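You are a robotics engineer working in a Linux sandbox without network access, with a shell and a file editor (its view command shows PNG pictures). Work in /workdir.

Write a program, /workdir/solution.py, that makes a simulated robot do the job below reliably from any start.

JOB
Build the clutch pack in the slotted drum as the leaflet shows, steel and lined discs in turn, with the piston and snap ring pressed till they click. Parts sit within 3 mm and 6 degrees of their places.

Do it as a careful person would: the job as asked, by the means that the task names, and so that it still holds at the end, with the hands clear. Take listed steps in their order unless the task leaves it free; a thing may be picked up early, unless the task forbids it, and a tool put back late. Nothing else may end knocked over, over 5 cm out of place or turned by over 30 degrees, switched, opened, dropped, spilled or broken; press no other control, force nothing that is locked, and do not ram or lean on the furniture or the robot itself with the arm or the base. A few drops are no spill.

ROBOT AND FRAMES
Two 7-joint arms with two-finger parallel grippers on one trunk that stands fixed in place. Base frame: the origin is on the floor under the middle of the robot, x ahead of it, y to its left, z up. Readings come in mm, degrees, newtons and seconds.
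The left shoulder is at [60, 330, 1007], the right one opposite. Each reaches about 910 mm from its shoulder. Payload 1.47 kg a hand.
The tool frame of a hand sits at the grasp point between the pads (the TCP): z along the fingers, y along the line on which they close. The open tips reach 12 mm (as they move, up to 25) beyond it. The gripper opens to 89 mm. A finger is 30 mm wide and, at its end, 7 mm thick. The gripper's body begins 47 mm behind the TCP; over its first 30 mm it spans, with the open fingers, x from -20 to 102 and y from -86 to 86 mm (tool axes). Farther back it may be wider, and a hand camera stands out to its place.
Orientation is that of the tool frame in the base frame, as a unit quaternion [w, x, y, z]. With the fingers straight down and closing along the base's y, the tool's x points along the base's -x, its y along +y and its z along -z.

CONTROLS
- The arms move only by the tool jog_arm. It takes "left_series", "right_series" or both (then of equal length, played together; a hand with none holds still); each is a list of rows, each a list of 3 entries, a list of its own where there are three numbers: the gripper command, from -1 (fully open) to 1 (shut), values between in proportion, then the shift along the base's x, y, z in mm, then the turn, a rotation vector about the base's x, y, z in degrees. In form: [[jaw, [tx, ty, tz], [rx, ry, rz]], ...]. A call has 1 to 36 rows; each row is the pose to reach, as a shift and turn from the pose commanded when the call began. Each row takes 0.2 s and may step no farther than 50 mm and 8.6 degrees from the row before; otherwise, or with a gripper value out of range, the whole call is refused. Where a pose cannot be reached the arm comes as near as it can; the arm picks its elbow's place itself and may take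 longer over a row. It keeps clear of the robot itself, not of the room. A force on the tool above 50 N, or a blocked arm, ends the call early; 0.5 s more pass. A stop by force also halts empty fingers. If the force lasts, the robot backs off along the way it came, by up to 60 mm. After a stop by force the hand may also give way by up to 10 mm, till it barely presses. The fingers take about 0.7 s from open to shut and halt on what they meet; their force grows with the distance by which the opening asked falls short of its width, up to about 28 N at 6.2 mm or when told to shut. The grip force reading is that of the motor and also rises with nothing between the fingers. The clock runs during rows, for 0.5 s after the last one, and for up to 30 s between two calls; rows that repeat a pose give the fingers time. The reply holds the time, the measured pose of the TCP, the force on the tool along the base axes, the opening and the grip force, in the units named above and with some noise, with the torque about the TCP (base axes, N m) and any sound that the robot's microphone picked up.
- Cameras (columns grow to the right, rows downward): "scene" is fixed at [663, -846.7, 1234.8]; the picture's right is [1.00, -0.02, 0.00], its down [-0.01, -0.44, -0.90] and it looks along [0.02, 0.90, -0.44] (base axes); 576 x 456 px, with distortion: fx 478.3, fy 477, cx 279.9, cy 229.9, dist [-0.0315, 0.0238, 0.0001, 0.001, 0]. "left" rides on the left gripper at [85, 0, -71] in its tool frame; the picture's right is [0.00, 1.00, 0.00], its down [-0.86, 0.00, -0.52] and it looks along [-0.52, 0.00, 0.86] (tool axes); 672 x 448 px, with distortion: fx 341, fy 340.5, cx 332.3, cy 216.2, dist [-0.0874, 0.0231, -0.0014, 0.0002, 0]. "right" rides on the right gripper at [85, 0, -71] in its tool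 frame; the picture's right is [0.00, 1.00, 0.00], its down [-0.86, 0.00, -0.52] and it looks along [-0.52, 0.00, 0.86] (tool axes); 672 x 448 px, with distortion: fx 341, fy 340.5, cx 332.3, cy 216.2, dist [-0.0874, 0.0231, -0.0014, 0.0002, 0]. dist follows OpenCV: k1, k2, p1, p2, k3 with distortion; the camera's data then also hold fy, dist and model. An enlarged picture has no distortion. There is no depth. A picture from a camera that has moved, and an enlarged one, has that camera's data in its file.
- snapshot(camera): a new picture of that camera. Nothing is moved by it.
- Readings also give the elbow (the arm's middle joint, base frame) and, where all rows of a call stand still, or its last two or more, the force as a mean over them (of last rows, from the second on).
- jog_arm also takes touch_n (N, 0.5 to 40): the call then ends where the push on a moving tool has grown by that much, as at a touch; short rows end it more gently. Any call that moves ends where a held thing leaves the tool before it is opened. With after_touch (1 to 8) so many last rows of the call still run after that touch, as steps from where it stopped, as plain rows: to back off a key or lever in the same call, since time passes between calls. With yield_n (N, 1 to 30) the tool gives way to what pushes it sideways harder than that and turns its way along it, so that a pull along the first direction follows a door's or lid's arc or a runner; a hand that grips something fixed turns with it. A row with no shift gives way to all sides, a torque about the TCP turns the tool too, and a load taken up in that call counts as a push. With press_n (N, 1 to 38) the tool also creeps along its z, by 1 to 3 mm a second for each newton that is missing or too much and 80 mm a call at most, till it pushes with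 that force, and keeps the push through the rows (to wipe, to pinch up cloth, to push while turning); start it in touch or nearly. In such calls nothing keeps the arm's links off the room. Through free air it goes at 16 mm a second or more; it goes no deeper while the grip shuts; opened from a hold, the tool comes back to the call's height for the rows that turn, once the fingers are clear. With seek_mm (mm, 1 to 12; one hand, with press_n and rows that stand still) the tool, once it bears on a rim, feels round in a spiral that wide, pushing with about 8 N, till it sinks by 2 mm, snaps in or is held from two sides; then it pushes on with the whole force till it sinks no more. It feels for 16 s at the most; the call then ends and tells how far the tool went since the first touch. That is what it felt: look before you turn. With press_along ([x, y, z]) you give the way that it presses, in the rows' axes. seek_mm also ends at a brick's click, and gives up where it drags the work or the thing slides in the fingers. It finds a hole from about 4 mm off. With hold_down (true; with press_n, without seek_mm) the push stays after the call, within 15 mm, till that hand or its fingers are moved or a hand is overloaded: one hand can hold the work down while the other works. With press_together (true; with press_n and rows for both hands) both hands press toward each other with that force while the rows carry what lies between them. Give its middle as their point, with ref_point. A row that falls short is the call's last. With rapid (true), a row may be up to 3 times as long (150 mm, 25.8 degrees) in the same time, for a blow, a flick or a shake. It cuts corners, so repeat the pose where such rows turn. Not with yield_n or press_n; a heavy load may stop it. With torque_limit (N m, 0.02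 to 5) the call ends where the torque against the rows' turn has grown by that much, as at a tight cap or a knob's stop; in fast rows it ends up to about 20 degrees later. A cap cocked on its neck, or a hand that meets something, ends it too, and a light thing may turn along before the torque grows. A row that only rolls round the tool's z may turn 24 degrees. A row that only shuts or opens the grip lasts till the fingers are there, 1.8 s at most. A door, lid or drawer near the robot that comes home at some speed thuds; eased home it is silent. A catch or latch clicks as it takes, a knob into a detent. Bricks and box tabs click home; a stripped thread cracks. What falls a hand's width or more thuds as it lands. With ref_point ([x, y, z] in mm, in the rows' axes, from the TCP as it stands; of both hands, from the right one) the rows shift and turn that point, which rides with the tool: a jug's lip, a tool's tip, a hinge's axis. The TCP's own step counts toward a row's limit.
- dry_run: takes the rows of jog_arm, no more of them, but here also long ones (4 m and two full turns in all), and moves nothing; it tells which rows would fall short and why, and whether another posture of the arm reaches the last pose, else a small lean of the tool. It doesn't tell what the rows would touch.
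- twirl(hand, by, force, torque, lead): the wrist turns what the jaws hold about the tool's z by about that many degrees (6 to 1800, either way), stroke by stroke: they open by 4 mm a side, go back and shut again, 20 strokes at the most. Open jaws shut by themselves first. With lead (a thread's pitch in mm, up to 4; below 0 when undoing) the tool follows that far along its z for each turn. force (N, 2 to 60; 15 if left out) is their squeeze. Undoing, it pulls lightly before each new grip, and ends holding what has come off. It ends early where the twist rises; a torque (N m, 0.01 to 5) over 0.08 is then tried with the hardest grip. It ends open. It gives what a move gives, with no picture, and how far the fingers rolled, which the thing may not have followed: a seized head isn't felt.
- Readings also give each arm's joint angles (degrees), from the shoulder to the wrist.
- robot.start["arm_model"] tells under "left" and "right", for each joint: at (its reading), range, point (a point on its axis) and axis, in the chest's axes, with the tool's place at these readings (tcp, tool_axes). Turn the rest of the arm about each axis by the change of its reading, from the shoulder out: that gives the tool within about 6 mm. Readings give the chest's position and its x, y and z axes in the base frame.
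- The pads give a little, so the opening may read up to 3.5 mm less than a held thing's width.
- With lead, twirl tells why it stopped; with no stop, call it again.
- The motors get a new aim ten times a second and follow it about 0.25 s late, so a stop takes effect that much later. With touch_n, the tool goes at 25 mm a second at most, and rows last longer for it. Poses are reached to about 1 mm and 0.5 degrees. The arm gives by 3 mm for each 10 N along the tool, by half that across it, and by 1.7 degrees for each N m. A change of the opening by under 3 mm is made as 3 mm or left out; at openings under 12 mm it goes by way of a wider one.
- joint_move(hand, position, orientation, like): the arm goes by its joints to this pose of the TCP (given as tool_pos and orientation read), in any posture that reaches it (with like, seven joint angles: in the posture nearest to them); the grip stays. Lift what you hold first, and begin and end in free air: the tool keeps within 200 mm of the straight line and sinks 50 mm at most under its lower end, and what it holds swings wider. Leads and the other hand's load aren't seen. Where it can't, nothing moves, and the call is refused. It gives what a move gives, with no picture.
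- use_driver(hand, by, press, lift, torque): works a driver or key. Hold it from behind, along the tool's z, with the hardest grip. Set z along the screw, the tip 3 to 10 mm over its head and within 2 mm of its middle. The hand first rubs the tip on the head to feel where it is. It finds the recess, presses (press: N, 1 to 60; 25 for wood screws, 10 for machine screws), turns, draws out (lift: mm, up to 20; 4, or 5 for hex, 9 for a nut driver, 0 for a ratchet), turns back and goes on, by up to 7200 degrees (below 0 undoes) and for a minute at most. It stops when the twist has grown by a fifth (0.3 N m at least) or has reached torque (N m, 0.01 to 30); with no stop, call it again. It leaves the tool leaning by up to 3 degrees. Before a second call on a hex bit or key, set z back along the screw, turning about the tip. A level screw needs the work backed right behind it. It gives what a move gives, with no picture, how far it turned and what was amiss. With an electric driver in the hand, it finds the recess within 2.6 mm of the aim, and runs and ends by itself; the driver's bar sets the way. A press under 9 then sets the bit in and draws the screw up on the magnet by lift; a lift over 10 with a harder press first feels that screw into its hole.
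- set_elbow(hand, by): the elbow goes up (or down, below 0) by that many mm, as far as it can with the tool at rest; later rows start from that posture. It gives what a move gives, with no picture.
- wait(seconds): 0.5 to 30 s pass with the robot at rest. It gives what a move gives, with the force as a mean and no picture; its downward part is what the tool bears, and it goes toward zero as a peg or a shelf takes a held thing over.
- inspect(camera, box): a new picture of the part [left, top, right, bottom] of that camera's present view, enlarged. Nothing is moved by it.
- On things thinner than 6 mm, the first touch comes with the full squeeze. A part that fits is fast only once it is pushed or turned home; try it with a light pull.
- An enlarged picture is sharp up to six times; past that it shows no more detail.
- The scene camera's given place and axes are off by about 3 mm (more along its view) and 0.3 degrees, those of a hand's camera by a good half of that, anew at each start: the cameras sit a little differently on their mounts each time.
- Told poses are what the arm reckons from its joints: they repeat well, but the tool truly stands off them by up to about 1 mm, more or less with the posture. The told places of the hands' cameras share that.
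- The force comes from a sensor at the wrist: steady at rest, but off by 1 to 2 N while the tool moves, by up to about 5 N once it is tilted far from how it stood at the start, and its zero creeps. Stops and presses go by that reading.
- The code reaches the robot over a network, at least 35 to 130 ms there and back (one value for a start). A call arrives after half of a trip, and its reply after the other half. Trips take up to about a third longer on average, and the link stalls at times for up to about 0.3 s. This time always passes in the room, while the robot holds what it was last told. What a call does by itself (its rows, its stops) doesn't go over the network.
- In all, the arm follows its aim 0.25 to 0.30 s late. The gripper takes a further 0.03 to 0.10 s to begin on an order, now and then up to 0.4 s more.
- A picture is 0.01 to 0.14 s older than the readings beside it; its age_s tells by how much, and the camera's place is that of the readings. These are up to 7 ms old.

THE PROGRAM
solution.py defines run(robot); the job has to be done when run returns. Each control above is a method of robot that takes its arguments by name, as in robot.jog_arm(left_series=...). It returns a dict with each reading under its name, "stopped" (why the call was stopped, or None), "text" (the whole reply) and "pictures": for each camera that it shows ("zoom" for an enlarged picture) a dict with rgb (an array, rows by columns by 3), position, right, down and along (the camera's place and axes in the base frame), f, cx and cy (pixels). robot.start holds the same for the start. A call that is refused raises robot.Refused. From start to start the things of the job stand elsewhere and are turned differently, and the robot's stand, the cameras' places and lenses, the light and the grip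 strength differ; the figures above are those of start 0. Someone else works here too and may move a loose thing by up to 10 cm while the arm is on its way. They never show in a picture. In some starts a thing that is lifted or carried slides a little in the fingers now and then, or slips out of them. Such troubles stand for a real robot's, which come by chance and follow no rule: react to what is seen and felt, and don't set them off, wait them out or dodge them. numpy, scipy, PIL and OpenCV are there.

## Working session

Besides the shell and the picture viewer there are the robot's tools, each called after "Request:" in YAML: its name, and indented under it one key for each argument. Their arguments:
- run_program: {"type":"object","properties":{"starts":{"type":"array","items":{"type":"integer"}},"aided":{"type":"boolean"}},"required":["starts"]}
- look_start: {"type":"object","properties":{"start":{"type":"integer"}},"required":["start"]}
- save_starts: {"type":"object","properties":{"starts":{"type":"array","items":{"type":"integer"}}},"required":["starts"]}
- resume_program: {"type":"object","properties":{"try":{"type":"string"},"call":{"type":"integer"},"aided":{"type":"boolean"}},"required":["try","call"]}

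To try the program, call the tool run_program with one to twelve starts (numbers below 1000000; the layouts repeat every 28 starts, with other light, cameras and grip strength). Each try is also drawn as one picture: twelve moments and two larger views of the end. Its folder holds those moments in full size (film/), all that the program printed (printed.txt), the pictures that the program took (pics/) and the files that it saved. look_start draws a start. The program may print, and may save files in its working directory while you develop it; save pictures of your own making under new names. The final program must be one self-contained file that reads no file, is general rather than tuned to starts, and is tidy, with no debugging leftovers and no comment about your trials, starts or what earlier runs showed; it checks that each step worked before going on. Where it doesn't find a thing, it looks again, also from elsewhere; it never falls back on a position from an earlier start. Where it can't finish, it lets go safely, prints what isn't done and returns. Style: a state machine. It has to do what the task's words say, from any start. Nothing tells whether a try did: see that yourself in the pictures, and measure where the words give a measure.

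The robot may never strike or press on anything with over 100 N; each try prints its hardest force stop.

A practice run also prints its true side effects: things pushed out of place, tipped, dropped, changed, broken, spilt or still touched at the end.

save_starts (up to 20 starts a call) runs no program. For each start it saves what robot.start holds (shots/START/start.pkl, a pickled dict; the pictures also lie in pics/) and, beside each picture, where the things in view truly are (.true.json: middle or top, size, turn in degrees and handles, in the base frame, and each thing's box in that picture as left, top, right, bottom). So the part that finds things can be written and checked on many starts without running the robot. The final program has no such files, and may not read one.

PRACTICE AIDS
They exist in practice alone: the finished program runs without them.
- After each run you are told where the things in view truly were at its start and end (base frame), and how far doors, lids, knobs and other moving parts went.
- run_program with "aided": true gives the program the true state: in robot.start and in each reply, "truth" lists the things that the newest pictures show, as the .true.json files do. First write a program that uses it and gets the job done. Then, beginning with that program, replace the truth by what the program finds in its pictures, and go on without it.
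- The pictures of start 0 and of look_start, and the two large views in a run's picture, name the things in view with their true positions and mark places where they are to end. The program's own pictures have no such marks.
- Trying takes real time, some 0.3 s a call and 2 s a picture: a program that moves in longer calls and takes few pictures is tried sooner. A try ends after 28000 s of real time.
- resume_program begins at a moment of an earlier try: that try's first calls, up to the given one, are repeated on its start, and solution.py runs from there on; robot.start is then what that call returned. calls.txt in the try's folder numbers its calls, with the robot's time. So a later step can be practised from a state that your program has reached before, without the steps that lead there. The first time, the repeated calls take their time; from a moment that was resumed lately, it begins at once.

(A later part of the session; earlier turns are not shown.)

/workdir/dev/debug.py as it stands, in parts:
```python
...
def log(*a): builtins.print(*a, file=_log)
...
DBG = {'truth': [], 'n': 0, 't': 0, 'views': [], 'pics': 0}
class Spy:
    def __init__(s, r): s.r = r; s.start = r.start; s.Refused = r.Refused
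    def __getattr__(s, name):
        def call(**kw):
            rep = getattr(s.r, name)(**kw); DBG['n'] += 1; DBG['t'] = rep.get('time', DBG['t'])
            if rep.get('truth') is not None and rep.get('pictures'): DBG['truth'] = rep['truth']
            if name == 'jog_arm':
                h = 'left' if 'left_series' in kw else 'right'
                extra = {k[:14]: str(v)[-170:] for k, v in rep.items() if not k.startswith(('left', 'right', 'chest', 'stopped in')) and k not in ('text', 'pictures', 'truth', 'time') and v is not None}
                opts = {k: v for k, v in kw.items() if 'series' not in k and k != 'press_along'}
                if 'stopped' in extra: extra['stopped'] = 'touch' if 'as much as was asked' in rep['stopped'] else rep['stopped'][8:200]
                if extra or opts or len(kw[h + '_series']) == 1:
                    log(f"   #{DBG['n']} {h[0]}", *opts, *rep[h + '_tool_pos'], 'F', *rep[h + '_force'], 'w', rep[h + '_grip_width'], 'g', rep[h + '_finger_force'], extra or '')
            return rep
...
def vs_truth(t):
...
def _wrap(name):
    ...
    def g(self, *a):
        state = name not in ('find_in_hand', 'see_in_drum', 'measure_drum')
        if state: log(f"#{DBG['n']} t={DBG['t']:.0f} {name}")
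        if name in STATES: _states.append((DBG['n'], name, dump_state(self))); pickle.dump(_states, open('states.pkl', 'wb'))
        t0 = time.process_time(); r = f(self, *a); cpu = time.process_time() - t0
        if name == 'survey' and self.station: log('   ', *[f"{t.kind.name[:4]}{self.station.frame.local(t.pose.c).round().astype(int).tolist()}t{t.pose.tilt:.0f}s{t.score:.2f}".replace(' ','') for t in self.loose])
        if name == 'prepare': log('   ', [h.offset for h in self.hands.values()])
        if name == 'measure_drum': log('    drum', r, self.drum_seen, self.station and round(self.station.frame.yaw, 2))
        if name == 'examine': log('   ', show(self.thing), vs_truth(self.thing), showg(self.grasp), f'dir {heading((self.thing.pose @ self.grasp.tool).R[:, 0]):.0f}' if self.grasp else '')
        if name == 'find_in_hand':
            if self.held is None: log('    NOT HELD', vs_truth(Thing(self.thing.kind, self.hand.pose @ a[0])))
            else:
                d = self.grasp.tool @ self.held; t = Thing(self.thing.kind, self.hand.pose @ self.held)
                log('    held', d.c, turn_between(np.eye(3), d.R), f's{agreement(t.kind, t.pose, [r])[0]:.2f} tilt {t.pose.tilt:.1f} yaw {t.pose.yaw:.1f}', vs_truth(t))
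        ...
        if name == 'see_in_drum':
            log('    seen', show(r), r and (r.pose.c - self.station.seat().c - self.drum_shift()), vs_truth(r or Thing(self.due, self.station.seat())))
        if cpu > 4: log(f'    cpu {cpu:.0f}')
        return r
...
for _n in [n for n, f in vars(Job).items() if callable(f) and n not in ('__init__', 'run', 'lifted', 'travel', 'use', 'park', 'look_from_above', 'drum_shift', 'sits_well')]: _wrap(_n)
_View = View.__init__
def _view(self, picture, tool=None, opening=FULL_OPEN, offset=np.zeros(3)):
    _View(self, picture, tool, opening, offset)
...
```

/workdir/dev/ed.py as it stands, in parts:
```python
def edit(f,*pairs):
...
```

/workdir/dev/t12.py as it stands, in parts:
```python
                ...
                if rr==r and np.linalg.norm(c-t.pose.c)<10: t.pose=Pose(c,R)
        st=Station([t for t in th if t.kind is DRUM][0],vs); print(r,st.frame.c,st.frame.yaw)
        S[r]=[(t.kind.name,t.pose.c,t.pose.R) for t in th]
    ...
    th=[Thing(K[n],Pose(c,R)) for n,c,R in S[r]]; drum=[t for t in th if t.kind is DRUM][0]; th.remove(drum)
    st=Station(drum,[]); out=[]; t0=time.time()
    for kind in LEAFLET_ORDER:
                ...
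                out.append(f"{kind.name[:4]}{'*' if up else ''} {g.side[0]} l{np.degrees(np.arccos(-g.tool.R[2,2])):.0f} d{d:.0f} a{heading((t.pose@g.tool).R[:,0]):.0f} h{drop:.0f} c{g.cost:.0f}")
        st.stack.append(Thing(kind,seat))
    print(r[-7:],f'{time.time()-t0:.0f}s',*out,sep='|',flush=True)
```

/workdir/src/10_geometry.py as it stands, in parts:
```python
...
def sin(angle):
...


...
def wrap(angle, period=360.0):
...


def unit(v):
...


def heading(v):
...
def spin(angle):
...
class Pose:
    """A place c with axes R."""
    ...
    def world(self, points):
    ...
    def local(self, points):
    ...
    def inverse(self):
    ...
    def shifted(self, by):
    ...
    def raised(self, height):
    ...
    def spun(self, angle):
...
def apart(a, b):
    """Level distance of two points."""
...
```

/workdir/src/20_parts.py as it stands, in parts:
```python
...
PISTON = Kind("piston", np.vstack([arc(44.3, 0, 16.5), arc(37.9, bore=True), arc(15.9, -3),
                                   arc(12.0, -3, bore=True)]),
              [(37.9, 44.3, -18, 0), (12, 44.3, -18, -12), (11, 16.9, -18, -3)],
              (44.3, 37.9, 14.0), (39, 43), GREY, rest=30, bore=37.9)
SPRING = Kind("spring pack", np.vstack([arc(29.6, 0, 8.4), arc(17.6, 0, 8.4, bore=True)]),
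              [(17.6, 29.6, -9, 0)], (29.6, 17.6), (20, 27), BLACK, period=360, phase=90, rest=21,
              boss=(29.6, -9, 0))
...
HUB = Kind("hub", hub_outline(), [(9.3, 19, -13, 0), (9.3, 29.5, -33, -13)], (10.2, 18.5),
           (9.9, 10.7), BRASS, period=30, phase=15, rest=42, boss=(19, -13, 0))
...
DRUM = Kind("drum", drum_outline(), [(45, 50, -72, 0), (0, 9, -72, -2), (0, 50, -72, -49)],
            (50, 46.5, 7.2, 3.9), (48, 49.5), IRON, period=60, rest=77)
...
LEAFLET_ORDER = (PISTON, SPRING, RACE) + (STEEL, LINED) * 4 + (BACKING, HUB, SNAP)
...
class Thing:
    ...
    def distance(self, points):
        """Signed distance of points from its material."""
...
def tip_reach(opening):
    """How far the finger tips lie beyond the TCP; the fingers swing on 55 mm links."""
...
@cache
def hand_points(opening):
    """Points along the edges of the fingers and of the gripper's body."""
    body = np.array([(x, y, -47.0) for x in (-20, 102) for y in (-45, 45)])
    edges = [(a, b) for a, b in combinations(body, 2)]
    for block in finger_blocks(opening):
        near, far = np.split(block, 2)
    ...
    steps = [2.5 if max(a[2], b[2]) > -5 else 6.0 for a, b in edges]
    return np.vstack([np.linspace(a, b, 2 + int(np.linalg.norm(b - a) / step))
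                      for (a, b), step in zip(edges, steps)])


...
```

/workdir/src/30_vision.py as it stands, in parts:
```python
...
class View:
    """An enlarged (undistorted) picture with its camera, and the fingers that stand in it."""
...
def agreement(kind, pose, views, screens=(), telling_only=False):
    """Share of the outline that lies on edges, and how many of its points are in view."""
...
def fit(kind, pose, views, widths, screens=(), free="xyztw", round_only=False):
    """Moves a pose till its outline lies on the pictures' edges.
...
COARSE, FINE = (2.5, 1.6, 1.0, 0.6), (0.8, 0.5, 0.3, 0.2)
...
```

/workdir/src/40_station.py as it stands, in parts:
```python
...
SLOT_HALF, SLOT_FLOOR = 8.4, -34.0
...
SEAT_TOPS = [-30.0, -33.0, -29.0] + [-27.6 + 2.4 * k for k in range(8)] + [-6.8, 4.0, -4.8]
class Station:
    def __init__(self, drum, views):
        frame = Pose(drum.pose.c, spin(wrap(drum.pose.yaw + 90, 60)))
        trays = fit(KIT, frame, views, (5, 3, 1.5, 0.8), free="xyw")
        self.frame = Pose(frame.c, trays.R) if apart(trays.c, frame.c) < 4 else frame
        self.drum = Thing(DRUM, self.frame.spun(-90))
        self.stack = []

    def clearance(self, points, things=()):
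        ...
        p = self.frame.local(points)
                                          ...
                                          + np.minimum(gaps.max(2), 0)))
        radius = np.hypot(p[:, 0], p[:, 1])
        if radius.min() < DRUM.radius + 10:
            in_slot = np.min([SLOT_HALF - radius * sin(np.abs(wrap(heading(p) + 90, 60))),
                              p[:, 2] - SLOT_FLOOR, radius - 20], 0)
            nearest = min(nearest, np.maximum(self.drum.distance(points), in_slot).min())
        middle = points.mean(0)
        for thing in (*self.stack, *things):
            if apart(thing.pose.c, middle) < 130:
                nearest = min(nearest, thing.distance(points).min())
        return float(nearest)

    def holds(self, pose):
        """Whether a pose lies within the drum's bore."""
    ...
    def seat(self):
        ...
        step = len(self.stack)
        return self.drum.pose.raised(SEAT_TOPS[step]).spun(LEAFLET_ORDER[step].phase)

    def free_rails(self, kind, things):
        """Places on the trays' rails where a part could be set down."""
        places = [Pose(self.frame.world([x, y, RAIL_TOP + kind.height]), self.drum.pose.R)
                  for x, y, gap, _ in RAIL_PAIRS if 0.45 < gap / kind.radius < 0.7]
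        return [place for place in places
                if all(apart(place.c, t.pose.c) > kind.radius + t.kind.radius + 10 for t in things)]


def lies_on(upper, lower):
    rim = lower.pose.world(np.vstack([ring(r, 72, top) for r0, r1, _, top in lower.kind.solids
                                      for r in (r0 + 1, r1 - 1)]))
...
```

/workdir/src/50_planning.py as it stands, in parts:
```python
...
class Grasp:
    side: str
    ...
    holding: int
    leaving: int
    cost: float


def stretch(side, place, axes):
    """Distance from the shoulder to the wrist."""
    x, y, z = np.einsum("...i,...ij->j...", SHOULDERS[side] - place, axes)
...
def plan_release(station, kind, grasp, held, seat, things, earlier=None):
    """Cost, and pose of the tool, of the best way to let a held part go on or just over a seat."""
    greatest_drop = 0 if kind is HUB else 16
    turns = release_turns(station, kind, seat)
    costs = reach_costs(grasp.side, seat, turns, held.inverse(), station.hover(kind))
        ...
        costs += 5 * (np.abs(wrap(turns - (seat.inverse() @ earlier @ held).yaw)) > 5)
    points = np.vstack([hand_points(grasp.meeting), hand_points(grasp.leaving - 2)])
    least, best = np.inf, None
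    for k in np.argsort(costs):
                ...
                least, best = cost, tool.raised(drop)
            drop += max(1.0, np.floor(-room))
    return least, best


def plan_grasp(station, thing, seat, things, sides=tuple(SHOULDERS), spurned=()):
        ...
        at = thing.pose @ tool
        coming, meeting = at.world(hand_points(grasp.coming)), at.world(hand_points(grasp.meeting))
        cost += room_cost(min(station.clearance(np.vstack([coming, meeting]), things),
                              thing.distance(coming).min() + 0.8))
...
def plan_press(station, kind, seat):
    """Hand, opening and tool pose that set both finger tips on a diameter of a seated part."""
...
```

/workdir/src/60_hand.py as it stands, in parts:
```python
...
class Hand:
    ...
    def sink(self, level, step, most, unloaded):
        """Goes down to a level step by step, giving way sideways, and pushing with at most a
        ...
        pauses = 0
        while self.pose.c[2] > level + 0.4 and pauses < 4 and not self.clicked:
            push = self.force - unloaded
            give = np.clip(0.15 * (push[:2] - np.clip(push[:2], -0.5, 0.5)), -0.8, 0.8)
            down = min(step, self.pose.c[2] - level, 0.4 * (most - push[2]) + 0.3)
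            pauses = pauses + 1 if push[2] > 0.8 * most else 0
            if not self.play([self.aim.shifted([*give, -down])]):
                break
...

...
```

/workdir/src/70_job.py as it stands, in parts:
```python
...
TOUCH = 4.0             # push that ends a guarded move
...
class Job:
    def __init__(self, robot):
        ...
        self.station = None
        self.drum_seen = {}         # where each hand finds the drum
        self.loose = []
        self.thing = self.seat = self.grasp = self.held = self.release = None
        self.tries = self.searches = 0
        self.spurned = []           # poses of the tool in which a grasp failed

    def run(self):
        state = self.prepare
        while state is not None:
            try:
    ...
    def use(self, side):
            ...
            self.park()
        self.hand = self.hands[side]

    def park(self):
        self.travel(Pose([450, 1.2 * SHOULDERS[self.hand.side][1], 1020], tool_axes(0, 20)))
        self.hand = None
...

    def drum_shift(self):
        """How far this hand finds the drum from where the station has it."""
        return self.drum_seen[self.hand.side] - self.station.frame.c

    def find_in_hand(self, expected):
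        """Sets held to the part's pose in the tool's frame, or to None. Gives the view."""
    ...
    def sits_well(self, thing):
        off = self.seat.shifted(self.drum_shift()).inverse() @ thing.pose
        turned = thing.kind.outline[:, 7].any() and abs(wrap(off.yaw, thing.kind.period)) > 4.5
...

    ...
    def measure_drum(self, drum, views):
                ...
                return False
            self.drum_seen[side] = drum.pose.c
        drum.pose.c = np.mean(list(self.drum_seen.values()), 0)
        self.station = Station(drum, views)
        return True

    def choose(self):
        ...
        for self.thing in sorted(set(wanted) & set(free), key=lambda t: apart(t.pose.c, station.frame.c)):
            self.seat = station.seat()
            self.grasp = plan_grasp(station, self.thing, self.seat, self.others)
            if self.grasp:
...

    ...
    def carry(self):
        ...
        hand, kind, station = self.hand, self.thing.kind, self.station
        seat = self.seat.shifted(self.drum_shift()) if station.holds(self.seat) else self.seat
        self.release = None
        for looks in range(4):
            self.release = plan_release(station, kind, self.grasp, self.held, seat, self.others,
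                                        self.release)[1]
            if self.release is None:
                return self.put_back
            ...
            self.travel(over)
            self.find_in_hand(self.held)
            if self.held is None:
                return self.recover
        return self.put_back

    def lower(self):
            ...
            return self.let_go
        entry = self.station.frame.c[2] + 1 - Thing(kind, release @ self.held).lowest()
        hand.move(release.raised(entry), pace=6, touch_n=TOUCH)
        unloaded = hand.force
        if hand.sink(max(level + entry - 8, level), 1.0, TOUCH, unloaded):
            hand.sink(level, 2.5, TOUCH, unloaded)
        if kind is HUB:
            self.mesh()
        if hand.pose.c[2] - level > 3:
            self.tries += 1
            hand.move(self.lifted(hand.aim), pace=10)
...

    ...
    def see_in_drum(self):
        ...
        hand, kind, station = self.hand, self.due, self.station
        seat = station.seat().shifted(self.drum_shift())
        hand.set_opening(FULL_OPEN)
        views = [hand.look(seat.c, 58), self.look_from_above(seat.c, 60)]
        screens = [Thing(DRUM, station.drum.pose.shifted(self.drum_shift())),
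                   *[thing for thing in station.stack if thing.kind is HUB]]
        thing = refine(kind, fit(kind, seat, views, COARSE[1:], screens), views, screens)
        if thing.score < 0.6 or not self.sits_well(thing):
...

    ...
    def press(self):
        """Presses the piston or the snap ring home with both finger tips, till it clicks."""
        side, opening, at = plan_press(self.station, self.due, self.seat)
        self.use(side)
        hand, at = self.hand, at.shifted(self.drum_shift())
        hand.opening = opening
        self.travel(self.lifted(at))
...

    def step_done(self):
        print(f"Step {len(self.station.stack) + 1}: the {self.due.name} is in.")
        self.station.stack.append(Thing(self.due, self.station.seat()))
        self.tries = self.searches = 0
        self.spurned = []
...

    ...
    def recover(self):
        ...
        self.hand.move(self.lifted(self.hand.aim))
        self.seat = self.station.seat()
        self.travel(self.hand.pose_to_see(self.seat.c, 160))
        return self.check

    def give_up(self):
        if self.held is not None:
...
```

View /workdir/tmp/m.png

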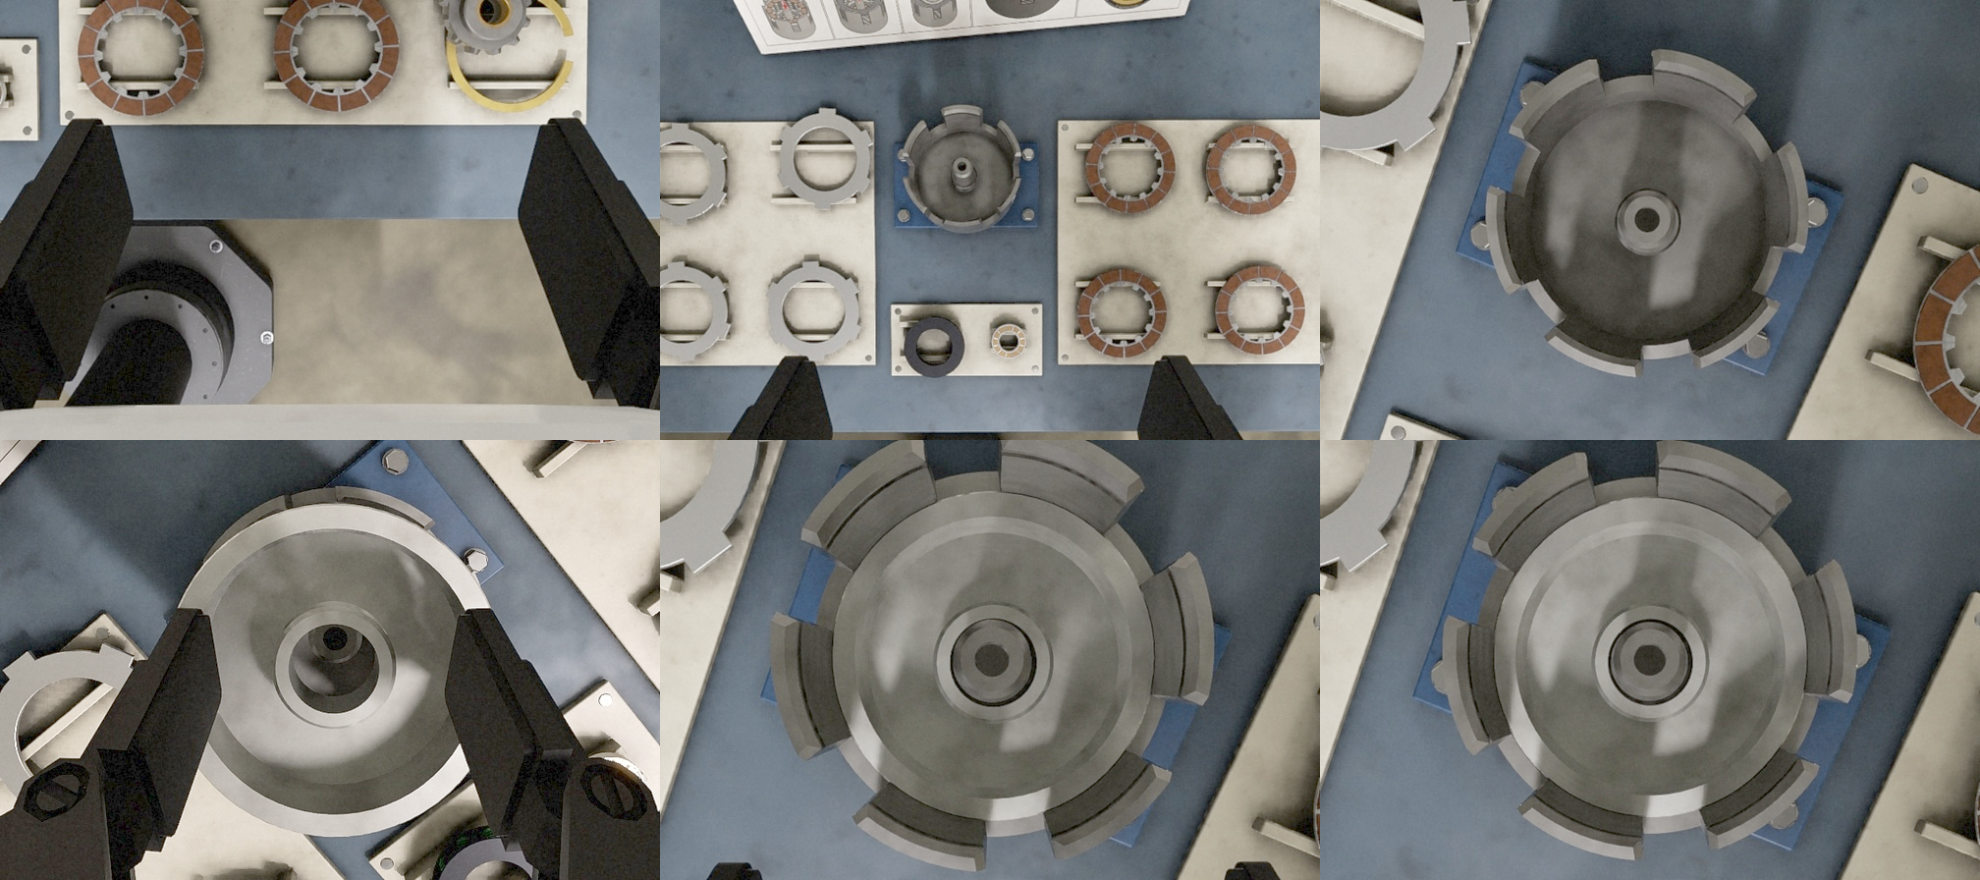

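```bash
cd /workdir && cat > tmp/p.py <<'EOF'
import sys; sys.path.insert(0,'dev')
from ed import edit
edit('20_parts.py',
('''GREY, rest=30, bore=37.9)''','''GREY, rest=30, boss=(16.9, -12, -3))'''),
('''@cache
def hand_points(opening):
    """Points along the edges of the fingers and of the gripper's body."""
''','''@cache
def hand_points(opening, flex=0):
    """Points along the edges of the fingers and of the gripper's body.

    Fingers that spread against something fold in: their roots stand wider by flex than their tips.
    """
'''),
('''    return np.vstack([np.linspace(a, b, 2 + int(np.linalg.norm(b - a) / step))
                      for (a, b), step in zip(edges, steps)])
''','''    points = np.vstack([np.linspace(a, b, 2 + int(np.linalg.norm(b - a) / step))
                        for (a, b), step in zip(edges, steps)])
    share = np.minimum((tip_reach(opening) - points[:, 2]) / 38, 1)
    points[:, 1] += np.sign(points[:, 1]) * share * flex / 2
    return points
'''))
edit('40_station.py',
('''        self.drum = Thing(DRUM, self.frame.spun(-90))
        self.stack = []
''','''        self.drum = Thing(DRUM, self.frame.spun(-90))
        self.stack = []         # what is in the drum, in the drum's frame
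'''),
('''        radius = np.hypot(p[:, 0], p[:, 1])
        if radius.min() < DRUM.radius + 10:
            in_slot = np.min([SLOT_HALF - radius * sin(np.abs(wrap(heading(p) + 90, 60))),
                              p[:, 2] - SLOT_FLOOR, radius - 20], 0)
            nearest = min(nearest, np.maximum(self.drum.distance(points), in_slot).min())
        middle = points.mean(0)
        for thing in (*self.stack, *things):
            if apart(thing.pose.c, middle) < 130:
                nearest = min(nearest, thing.distance(points).min())
        return float(nearest)
''','''        p = self.drum.pose.local(points)
        radius = np.hypot(p[:, 0], p[:, 1])
        near = (radius < DRUM.radius + 10) & (p[:, 2] < 10)
        if near.any():
            p, radius = p[near], radius[near]
            in_slot = np.min([SLOT_HALF - radius * sin(np.abs(wrap(heading(p), 60))),
                              p[:, 2] - SLOT_FLOOR, radius - 20], 0)
            nearest = min(nearest, np.maximum(self.drum.distance(points[near]), in_slot).min(),
                          *[thing.distance(p).min() for thing in self.stack[-6:]])
        middle = points.mean(0)
        for thing in things:
            if apart(thing.pose.c, middle) < 130:
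                nearest = min(nearest, thing.distance(points).min())
        return float(nearest)
'''),
('''        return self.drum.pose.raised(SEAT_TOPS[step]).spun(LEAFLET_ORDER[step].phase)
''','''        return self.drum.pose.raised(SEAT_TOPS[step]).spun(LEAFLET_ORDER[step].phase)

    def contents(self):
        return [Thing(thing.kind, self.drum.pose @ thing.pose) for thing in self.stack]

    def follow_drum(self, views, screens):
        """The drum has some play in its nest, and each hand sees it a little elsewhere."""
        pose = fit(DRUM, self.drum.pose, views, (1.2,) + FINE, screens, "xyw")
        if (agreement(DRUM, pose, views, screens)[0] > 0.35
                and apart(pose.c, self.drum.pose.c) < 2.5):
            self.drum.pose = pose
'''))
edit('50_planning.py',
('''    greatest_drop = 0 if kind is HUB else 16
''','''    greatest_drop = 0 if kind in (PISTON, HUB) else 36 if kind is SPRING else 20
'''),
('''    points = np.vstack([hand_points(grasp.meeting), hand_points(grasp.leaving - 2)])
''','''    points = np.vstack([grasp.shape(), hand_points(grasp.leaving - 1)])
'''),
('''            drop += max(1.0, np.floor(-room))
''','''            drop += max(1.0 + drop // 8, np.floor(-room))
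'''),
('''    leaving: int
    cost: float
''','''    leaving: int
    cost: float

    def shape(self):
        return hand_points(self.meeting, max(self.holding - self.meeting, 0))
'''),
('''at.world(hand_points(grasp.meeting))
''','''at.world(grasp.shape())
'''))
edit('60_hand.py',
('''            give = np.clip(0.15 * (push[:2] - np.clip(push[:2], -0.5, 0.5)), -0.8, 0.8)
            down = min(step, self.pose.c[2] - level, 0.4 * (most - push[2]) + 0.3)
            pauses = pauses + 1 if push[2] > 0.8 * most else 0
''','''            sideways = np.linalg.norm(push[:2])
            give = unit(push[:2]) * min(0.2 + 0.15 * sideways, 0.9) * (sideways > 0.6)
            strain = max(push[2], 0.7 * sideways) / most
            down = min(step * max(1 - strain ** 2, 0), self.pose.c[2] - level)
            pauses = pauses + 1 if strain > 0.85 else 0
'''),
('pauses < 4','pauses < 5'))
edit('70_job.py',
('''        self.drum_seen = {}         # where each hand finds the drum
''','''        self.drum_seen = {}         # where each hand last found the drum
'''),
('''        self.hand = self.hands[side]

    def park(self):
''','''        if self.hand is None and self.station is not None:
            self.station.drum.pose = self.drum_seen[side]
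        self.hand = self.hands[side]

    def park(self):
        if self.station is not None:
            self.drum_seen[self.hand.side] = self.station.drum.pose
'''),
('''    def drum_shift(self):
        """How far this hand finds the drum from where the station has it."""
        return self.drum_seen[self.hand.side] - self.station.frame.c

''',''),
('''self.seat.shifted(self.drum_shift()).inverse()''','''self.station.seat().inverse()'''),
('''            self.drum_seen[side] = drum.pose.c
        drum.pose.c = np.mean(list(self.drum_seen.values()), 0)
        self.station = Station(drum, views)
''','''            self.drum_seen[side] = drum.pose.spun(-60 * round((drum.pose.yaw + 90) / 60))
            self.park()
        middle = np.mean([pose.c for pose in self.drum_seen.values()], 0)
        self.station = Station(Pose(middle, self.drum_seen[side].R), views)
'''),
('''        seat = self.seat.shifted(self.drum_shift()) if station.holds(self.seat) else self.seat
        self.release = None
        for looks in range(4):
            self.release = plan_release(station, kind, self.grasp, self.held, seat, self.others,
                                        self.release)[1]
''','''        self.release = None
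        for looks in range(4):
            if station.holds(self.seat):
                self.seat = station.seat()
            self.release = plan_release(station, kind, self.grasp, self.held, self.seat,
                                        self.others, self.release)[1]
'''),
('''            self.find_in_hand(self.held)
            if self.held is None:
                return self.recover
''','''            view = self.find_in_hand(self.held)
            if self.held is None:
                return self.recover
            if station.holds(self.seat):
                station.follow_drum([view], [Thing(kind, hand.pose @ self.held), *station.contents()])
'''),
('''        entry = self.station.frame.c[2] + 1 - Thing''','''        entry = self.station.drum.pose.c[2] + 1 - Thing'''),
('''        if hand.sink(max(level + entry - 8, level), 1.0, TOUCH, unloaded):
            hand.sink(level, 2.5, TOUCH, unloaded)
''','''        most = 2.5 if kind is not HUB else 5.0
        if hand.sink(max(level + entry - 8, level), 0.8, most, unloaded):
            hand.sink(level, 2.0, most, unloaded)
'''),
('''        if hand.pose.c[2] - level > 3:
''','''        if hand.pose.c[2] - level > (3 if kind is HUB else max(entry - 3.5, 2)):
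'''),
('''        seat = station.seat().shifted(self.drum_shift())
''','''        seat = station.seat()
'''),
('''        screens = [Thing(DRUM, station.drum.pose.shifted(self.drum_shift())),
                   *[thing for thing in station.stack if thing.kind is HUB]]
''','''        station.follow_drum(views, [*station.contents(), Thing(kind, seat)])
        seat = station.seat()
        screens = [station.drum, *[thing for thing in station.contents() if thing.kind is HUB]]
'''),
('''        side, opening, at = plan_press(self.station, self.due, self.seat)
        self.use(side)
        hand, at = self.hand, at.shifted(self.drum_shift())
''','''        seat = self.station.seat()
        side, opening, at = plan_press(self.station, self.due, seat)
        self.use(side)
        hand, at = self.hand, self.station.seat() @ seat.inverse() @ at
'''),
('''        self.station.stack.append(Thing(self.due, self.station.seat()))
''','''        self.station.stack.append(Thing(self.due, self.station.drum.pose.inverse() @ self.station.seat()))
'''))
edit('40_station.py',
('''    def __init__(self, drum, views):
        frame = Pose(drum.pose.c, spin(wrap(drum.pose.yaw + 90, 60)))
''','''    def __init__(self, drum, views):
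        frame = drum.spun(90)
'''),
('''Thing(DRUM, self.frame.spun(-90))''','''Thing(DRUM, drum)'''))
edit('/workdir/dev/debug.py',
("r.pose.c - self.station.seat().c - self.drum_shift()","r.pose.c - self.station.seat().c"),
("log('    drum', r, self.drum_seen, self.station","log('    drum', r, [(p.c, round(p.yaw, 1)) for p in self.drum_seen.values()], self.station"),
("_View = View.__init__\n","""_fd = Station.follow_drum
def _follow(self, views, screens):
    a = self.drum.pose; _fd(self, views, screens); b = self.drum.pose
    log('    drum', b.c, f'y{b.yaw:.1f}', 'moved', b.c - a.c if b is not a else 'REJECTED', 's%.2f n%d' % agreement(DRUM, b, views, screens), vs_truth(self.drum)[:36])
Station.follow_drum = _follow
_View = View.__init__
"""),
("""                if extra or opts or len(kw[h + '_series']) == 1:
""","""                f = np.array(rep[h + '_force']); quiet = np.linalg.norm(f - DBG.get('f', 0)) < 0.7 and abs(rep[h + '_grip_width'] - DBG.get('w', 0)) < 1
                if extra or (opts or len(kw[h + '_series']) == 1) and not quiet:
                    DBG['f'], DBG['w'] = f, rep[h + '_grip_width']
"""))
edit('/workdir/dev/t12.py',("Station([t for t in th if t.kind is DRUM][0],vs)","Station([t for t in th if t.kind is DRUM][0].pose,vs)"),("st=Station(drum,[])","st=Station(drum.pose.spun(-60*round((drum.pose.yaw+90)/60)),[])"),("st.stack.append(Thing(kind,seat))","st.stack.append(Thing(kind,st.drum.pose.inverse()@seat))"))
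EOF
python3 tmp/p.py && bash dev/build.sh && python3 dev/t12.py 2 0 2>&1 | cut -c1-500
```

```text
1471 /workdir/solution.py
_start2|20s|pist l l21 d12 a1 h0 c4|spri r l15 d10 a40 h14 c7|thru r l9 d7 a86 h6 c6|stee l l21 d6 a-4 h4 c3|line r l12 d5 a10 h4 c2|stee l l21 d5 a-2 h6 c3|line r l12 d5 a-12 h3 c2|stee r l9 d8 a13 h8 c3|line r l12 d5 a13 h3 c2|stee l l21 d5 a-4 h6 c3|line r l12 d5 a-12 h3 c2|back l l24 d6 a-3 h5 c3|hub r l12 d12 a-6 h0 c2|snap r l9 d8 a0 h10 c3
```

Request:
run_program:
  starts: [2,3]
  aided: true

```text
start 2: the program ran to its end; ended at 1142 s after 713 calls; force stops 0; side effects: none; picture: runs/022_start2/film.png
truly, at the start (base frame, mm): return spring pack middle [585.0, -20.0, 766.0], turned -93.0 degrees; needle thrust race middle [590.0, -92.0, 764.0], turned -90.0 degrees; lugged steel disc middle [620.0, 100.0, 763.0], turned -57.0 degrees; lined disc middle [617.0, -204.0, 763.0], turned -87.0 degrees; lugged steel disc middle [769.0, 87.0, 763.0], turned -64.0 degrees; lined disc middle [759.0, -211.0, 763.0], turned -96.0 degrees; lugged steel disc middle [620.0, 230.0, 763.0], turned -54.0 degrees; lined disc middle [619.0, -339.0, 763.0], turned -87.0 degrees; lugged steel disc middle [755.0, 230.0, 763.0], turned -62.0 degrees; lined disc middle [756.0, -329.0, 763.0], turned -92.0 degrees; thick backing disc middle [619.0, 374.0, 764.0], turned -73.0 degrees; splined hub middle [646.0, -438.0, 781.0], turned 179.0 degrees; apply piston middle [733.0, 304.0, 772.0], turned -41.0 degrees; snap ring middle [620.0, -460.0, 763.0], turned -90.0 degrees; slotted drum middle [745.0, -50.0, 791.0], turned -90.0 degrees
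truly, at the end (base frame, mm): return spring pack middle [745.0, -50.0, 789.0], turned -93.0 degrees; needle thrust race middle [745.0, -50.0, 796.0], turned -148.0 degrees; lugged steel disc middle [746.0, -50.0, 803.0], turned -30.0 degrees; lined disc middle [745.0, -51.0, 805.0], turned -89.0 degrees; lugged steel disc middle [745.0, -50.0, 798.0], turned -90.0 degrees; lined disc middle [745.0, -51.0, 801.0], turned -90.0 degrees; lugged steel disc middle [745.0, -50.0, 813.0], turned -90.0 degrees; lined disc middle [745.0, -51.0, 815.0], turned -60.0 degrees; lugged steel disc middle [745.0, -50.0, 808.0], turned -90.0 degrees; lined disc middle [745.0, -51.0, 810.0], turned -90.0 degrees; thick backing disc middle [745.0, -51.0, 818.0], turned -90.0 degrees; splined hub middle [741.0, -58.0, 840.0], turned -145.0 degrees; apply piston middle [745.0, -50.0, 788.0], turned -81.0 degrees; snap ring middle [620.0, -460.0, 763.0], turned -90.0 degrees
Not done: hub, snap ring.

start 3: the program ran to its end; ended at 902 s after 650 calls; force stops 0; side effects: none; picture: runs/022_start3/film.png
truly, at the start (base frame, mm): return spring pack middle [583.0, -12.0, 766.0], turned -91.0 degrees; needle thrust race middle [590.0, -92.0, 764.0], turned -90.0 degrees; lugged steel disc middle [620.0, 100.0, 763.0], turned -57.0 degrees; lined disc middle [620.0, -192.0, 763.0], turned -89.0 degrees; lugged steel disc middle [756.0, 86.0, 763.0], turned -64.0 degrees; lined disc middle [751.0, -218.0, 763.0], turned -95.0 degrees; lugged steel disc middle [620.0, 230.0, 763.0], turned -54.0 degrees; lined disc middle [620.0, -330.0, 763.0], turned -84.0 degrees; lugged steel disc middle [755.0, 230.0, 763.0], turned -62.0 degrees; lined disc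 middle [755.0, -330.0, 763.0], turned -92.0 degrees; thick backing disc middle [619.0, 359.0, 764.0], turned -60.0 degrees; splined hub middle [691.0, -425.0, 770.0], turned -113.0 degrees; apply piston middle [708.0, 385.0, 769.0], turned 135.0 degrees; snap ring middle [617.0, -444.0, 763.0], turned -89.0 degrees; slotted drum middle [745.0, -50.0, 791.0], turned -90.0 degrees
truly, at the end (base frame, mm): return spring pack middle [745.0, -50.0, 789.0], turned -88.0 degrees; needle thrust race middle [745.0, -50.0, 796.0], turned -149.0 degrees; lugged steel disc middle [745.0, -50.0, 803.0], turned -30.0 degrees; lined disc middle [745.0, -50.0, 805.0], turned -90.0 degrees; lugged steel disc middle [745.0, -50.0, 798.0], turned -90.0 degrees; lined disc middle [745.0, -50.0, 801.0], turned -90.0 degrees; lugged steel disc middle [745.0, -50.0, 813.0], turned -90.0 degrees; lugged steel disc middle [745.0, -50.0, 808.0], turned -90.0 degrees; lined disc middle [745.0, -50.0, 810.0], turned -90.0 degrees; thick backing disc middle [745.0, -51.0, 818.0], turned -90.0 degrees; splined hub middle [745.0, -50.0, 814.0], turned -60.0 degrees; apply piston middle [745.0, -50.0, 788.0], turned 87.0 degrees; snap ring middle [745.0, -50.0, 823.0], turned -91.0 degrees
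Not done: snap ring.
```

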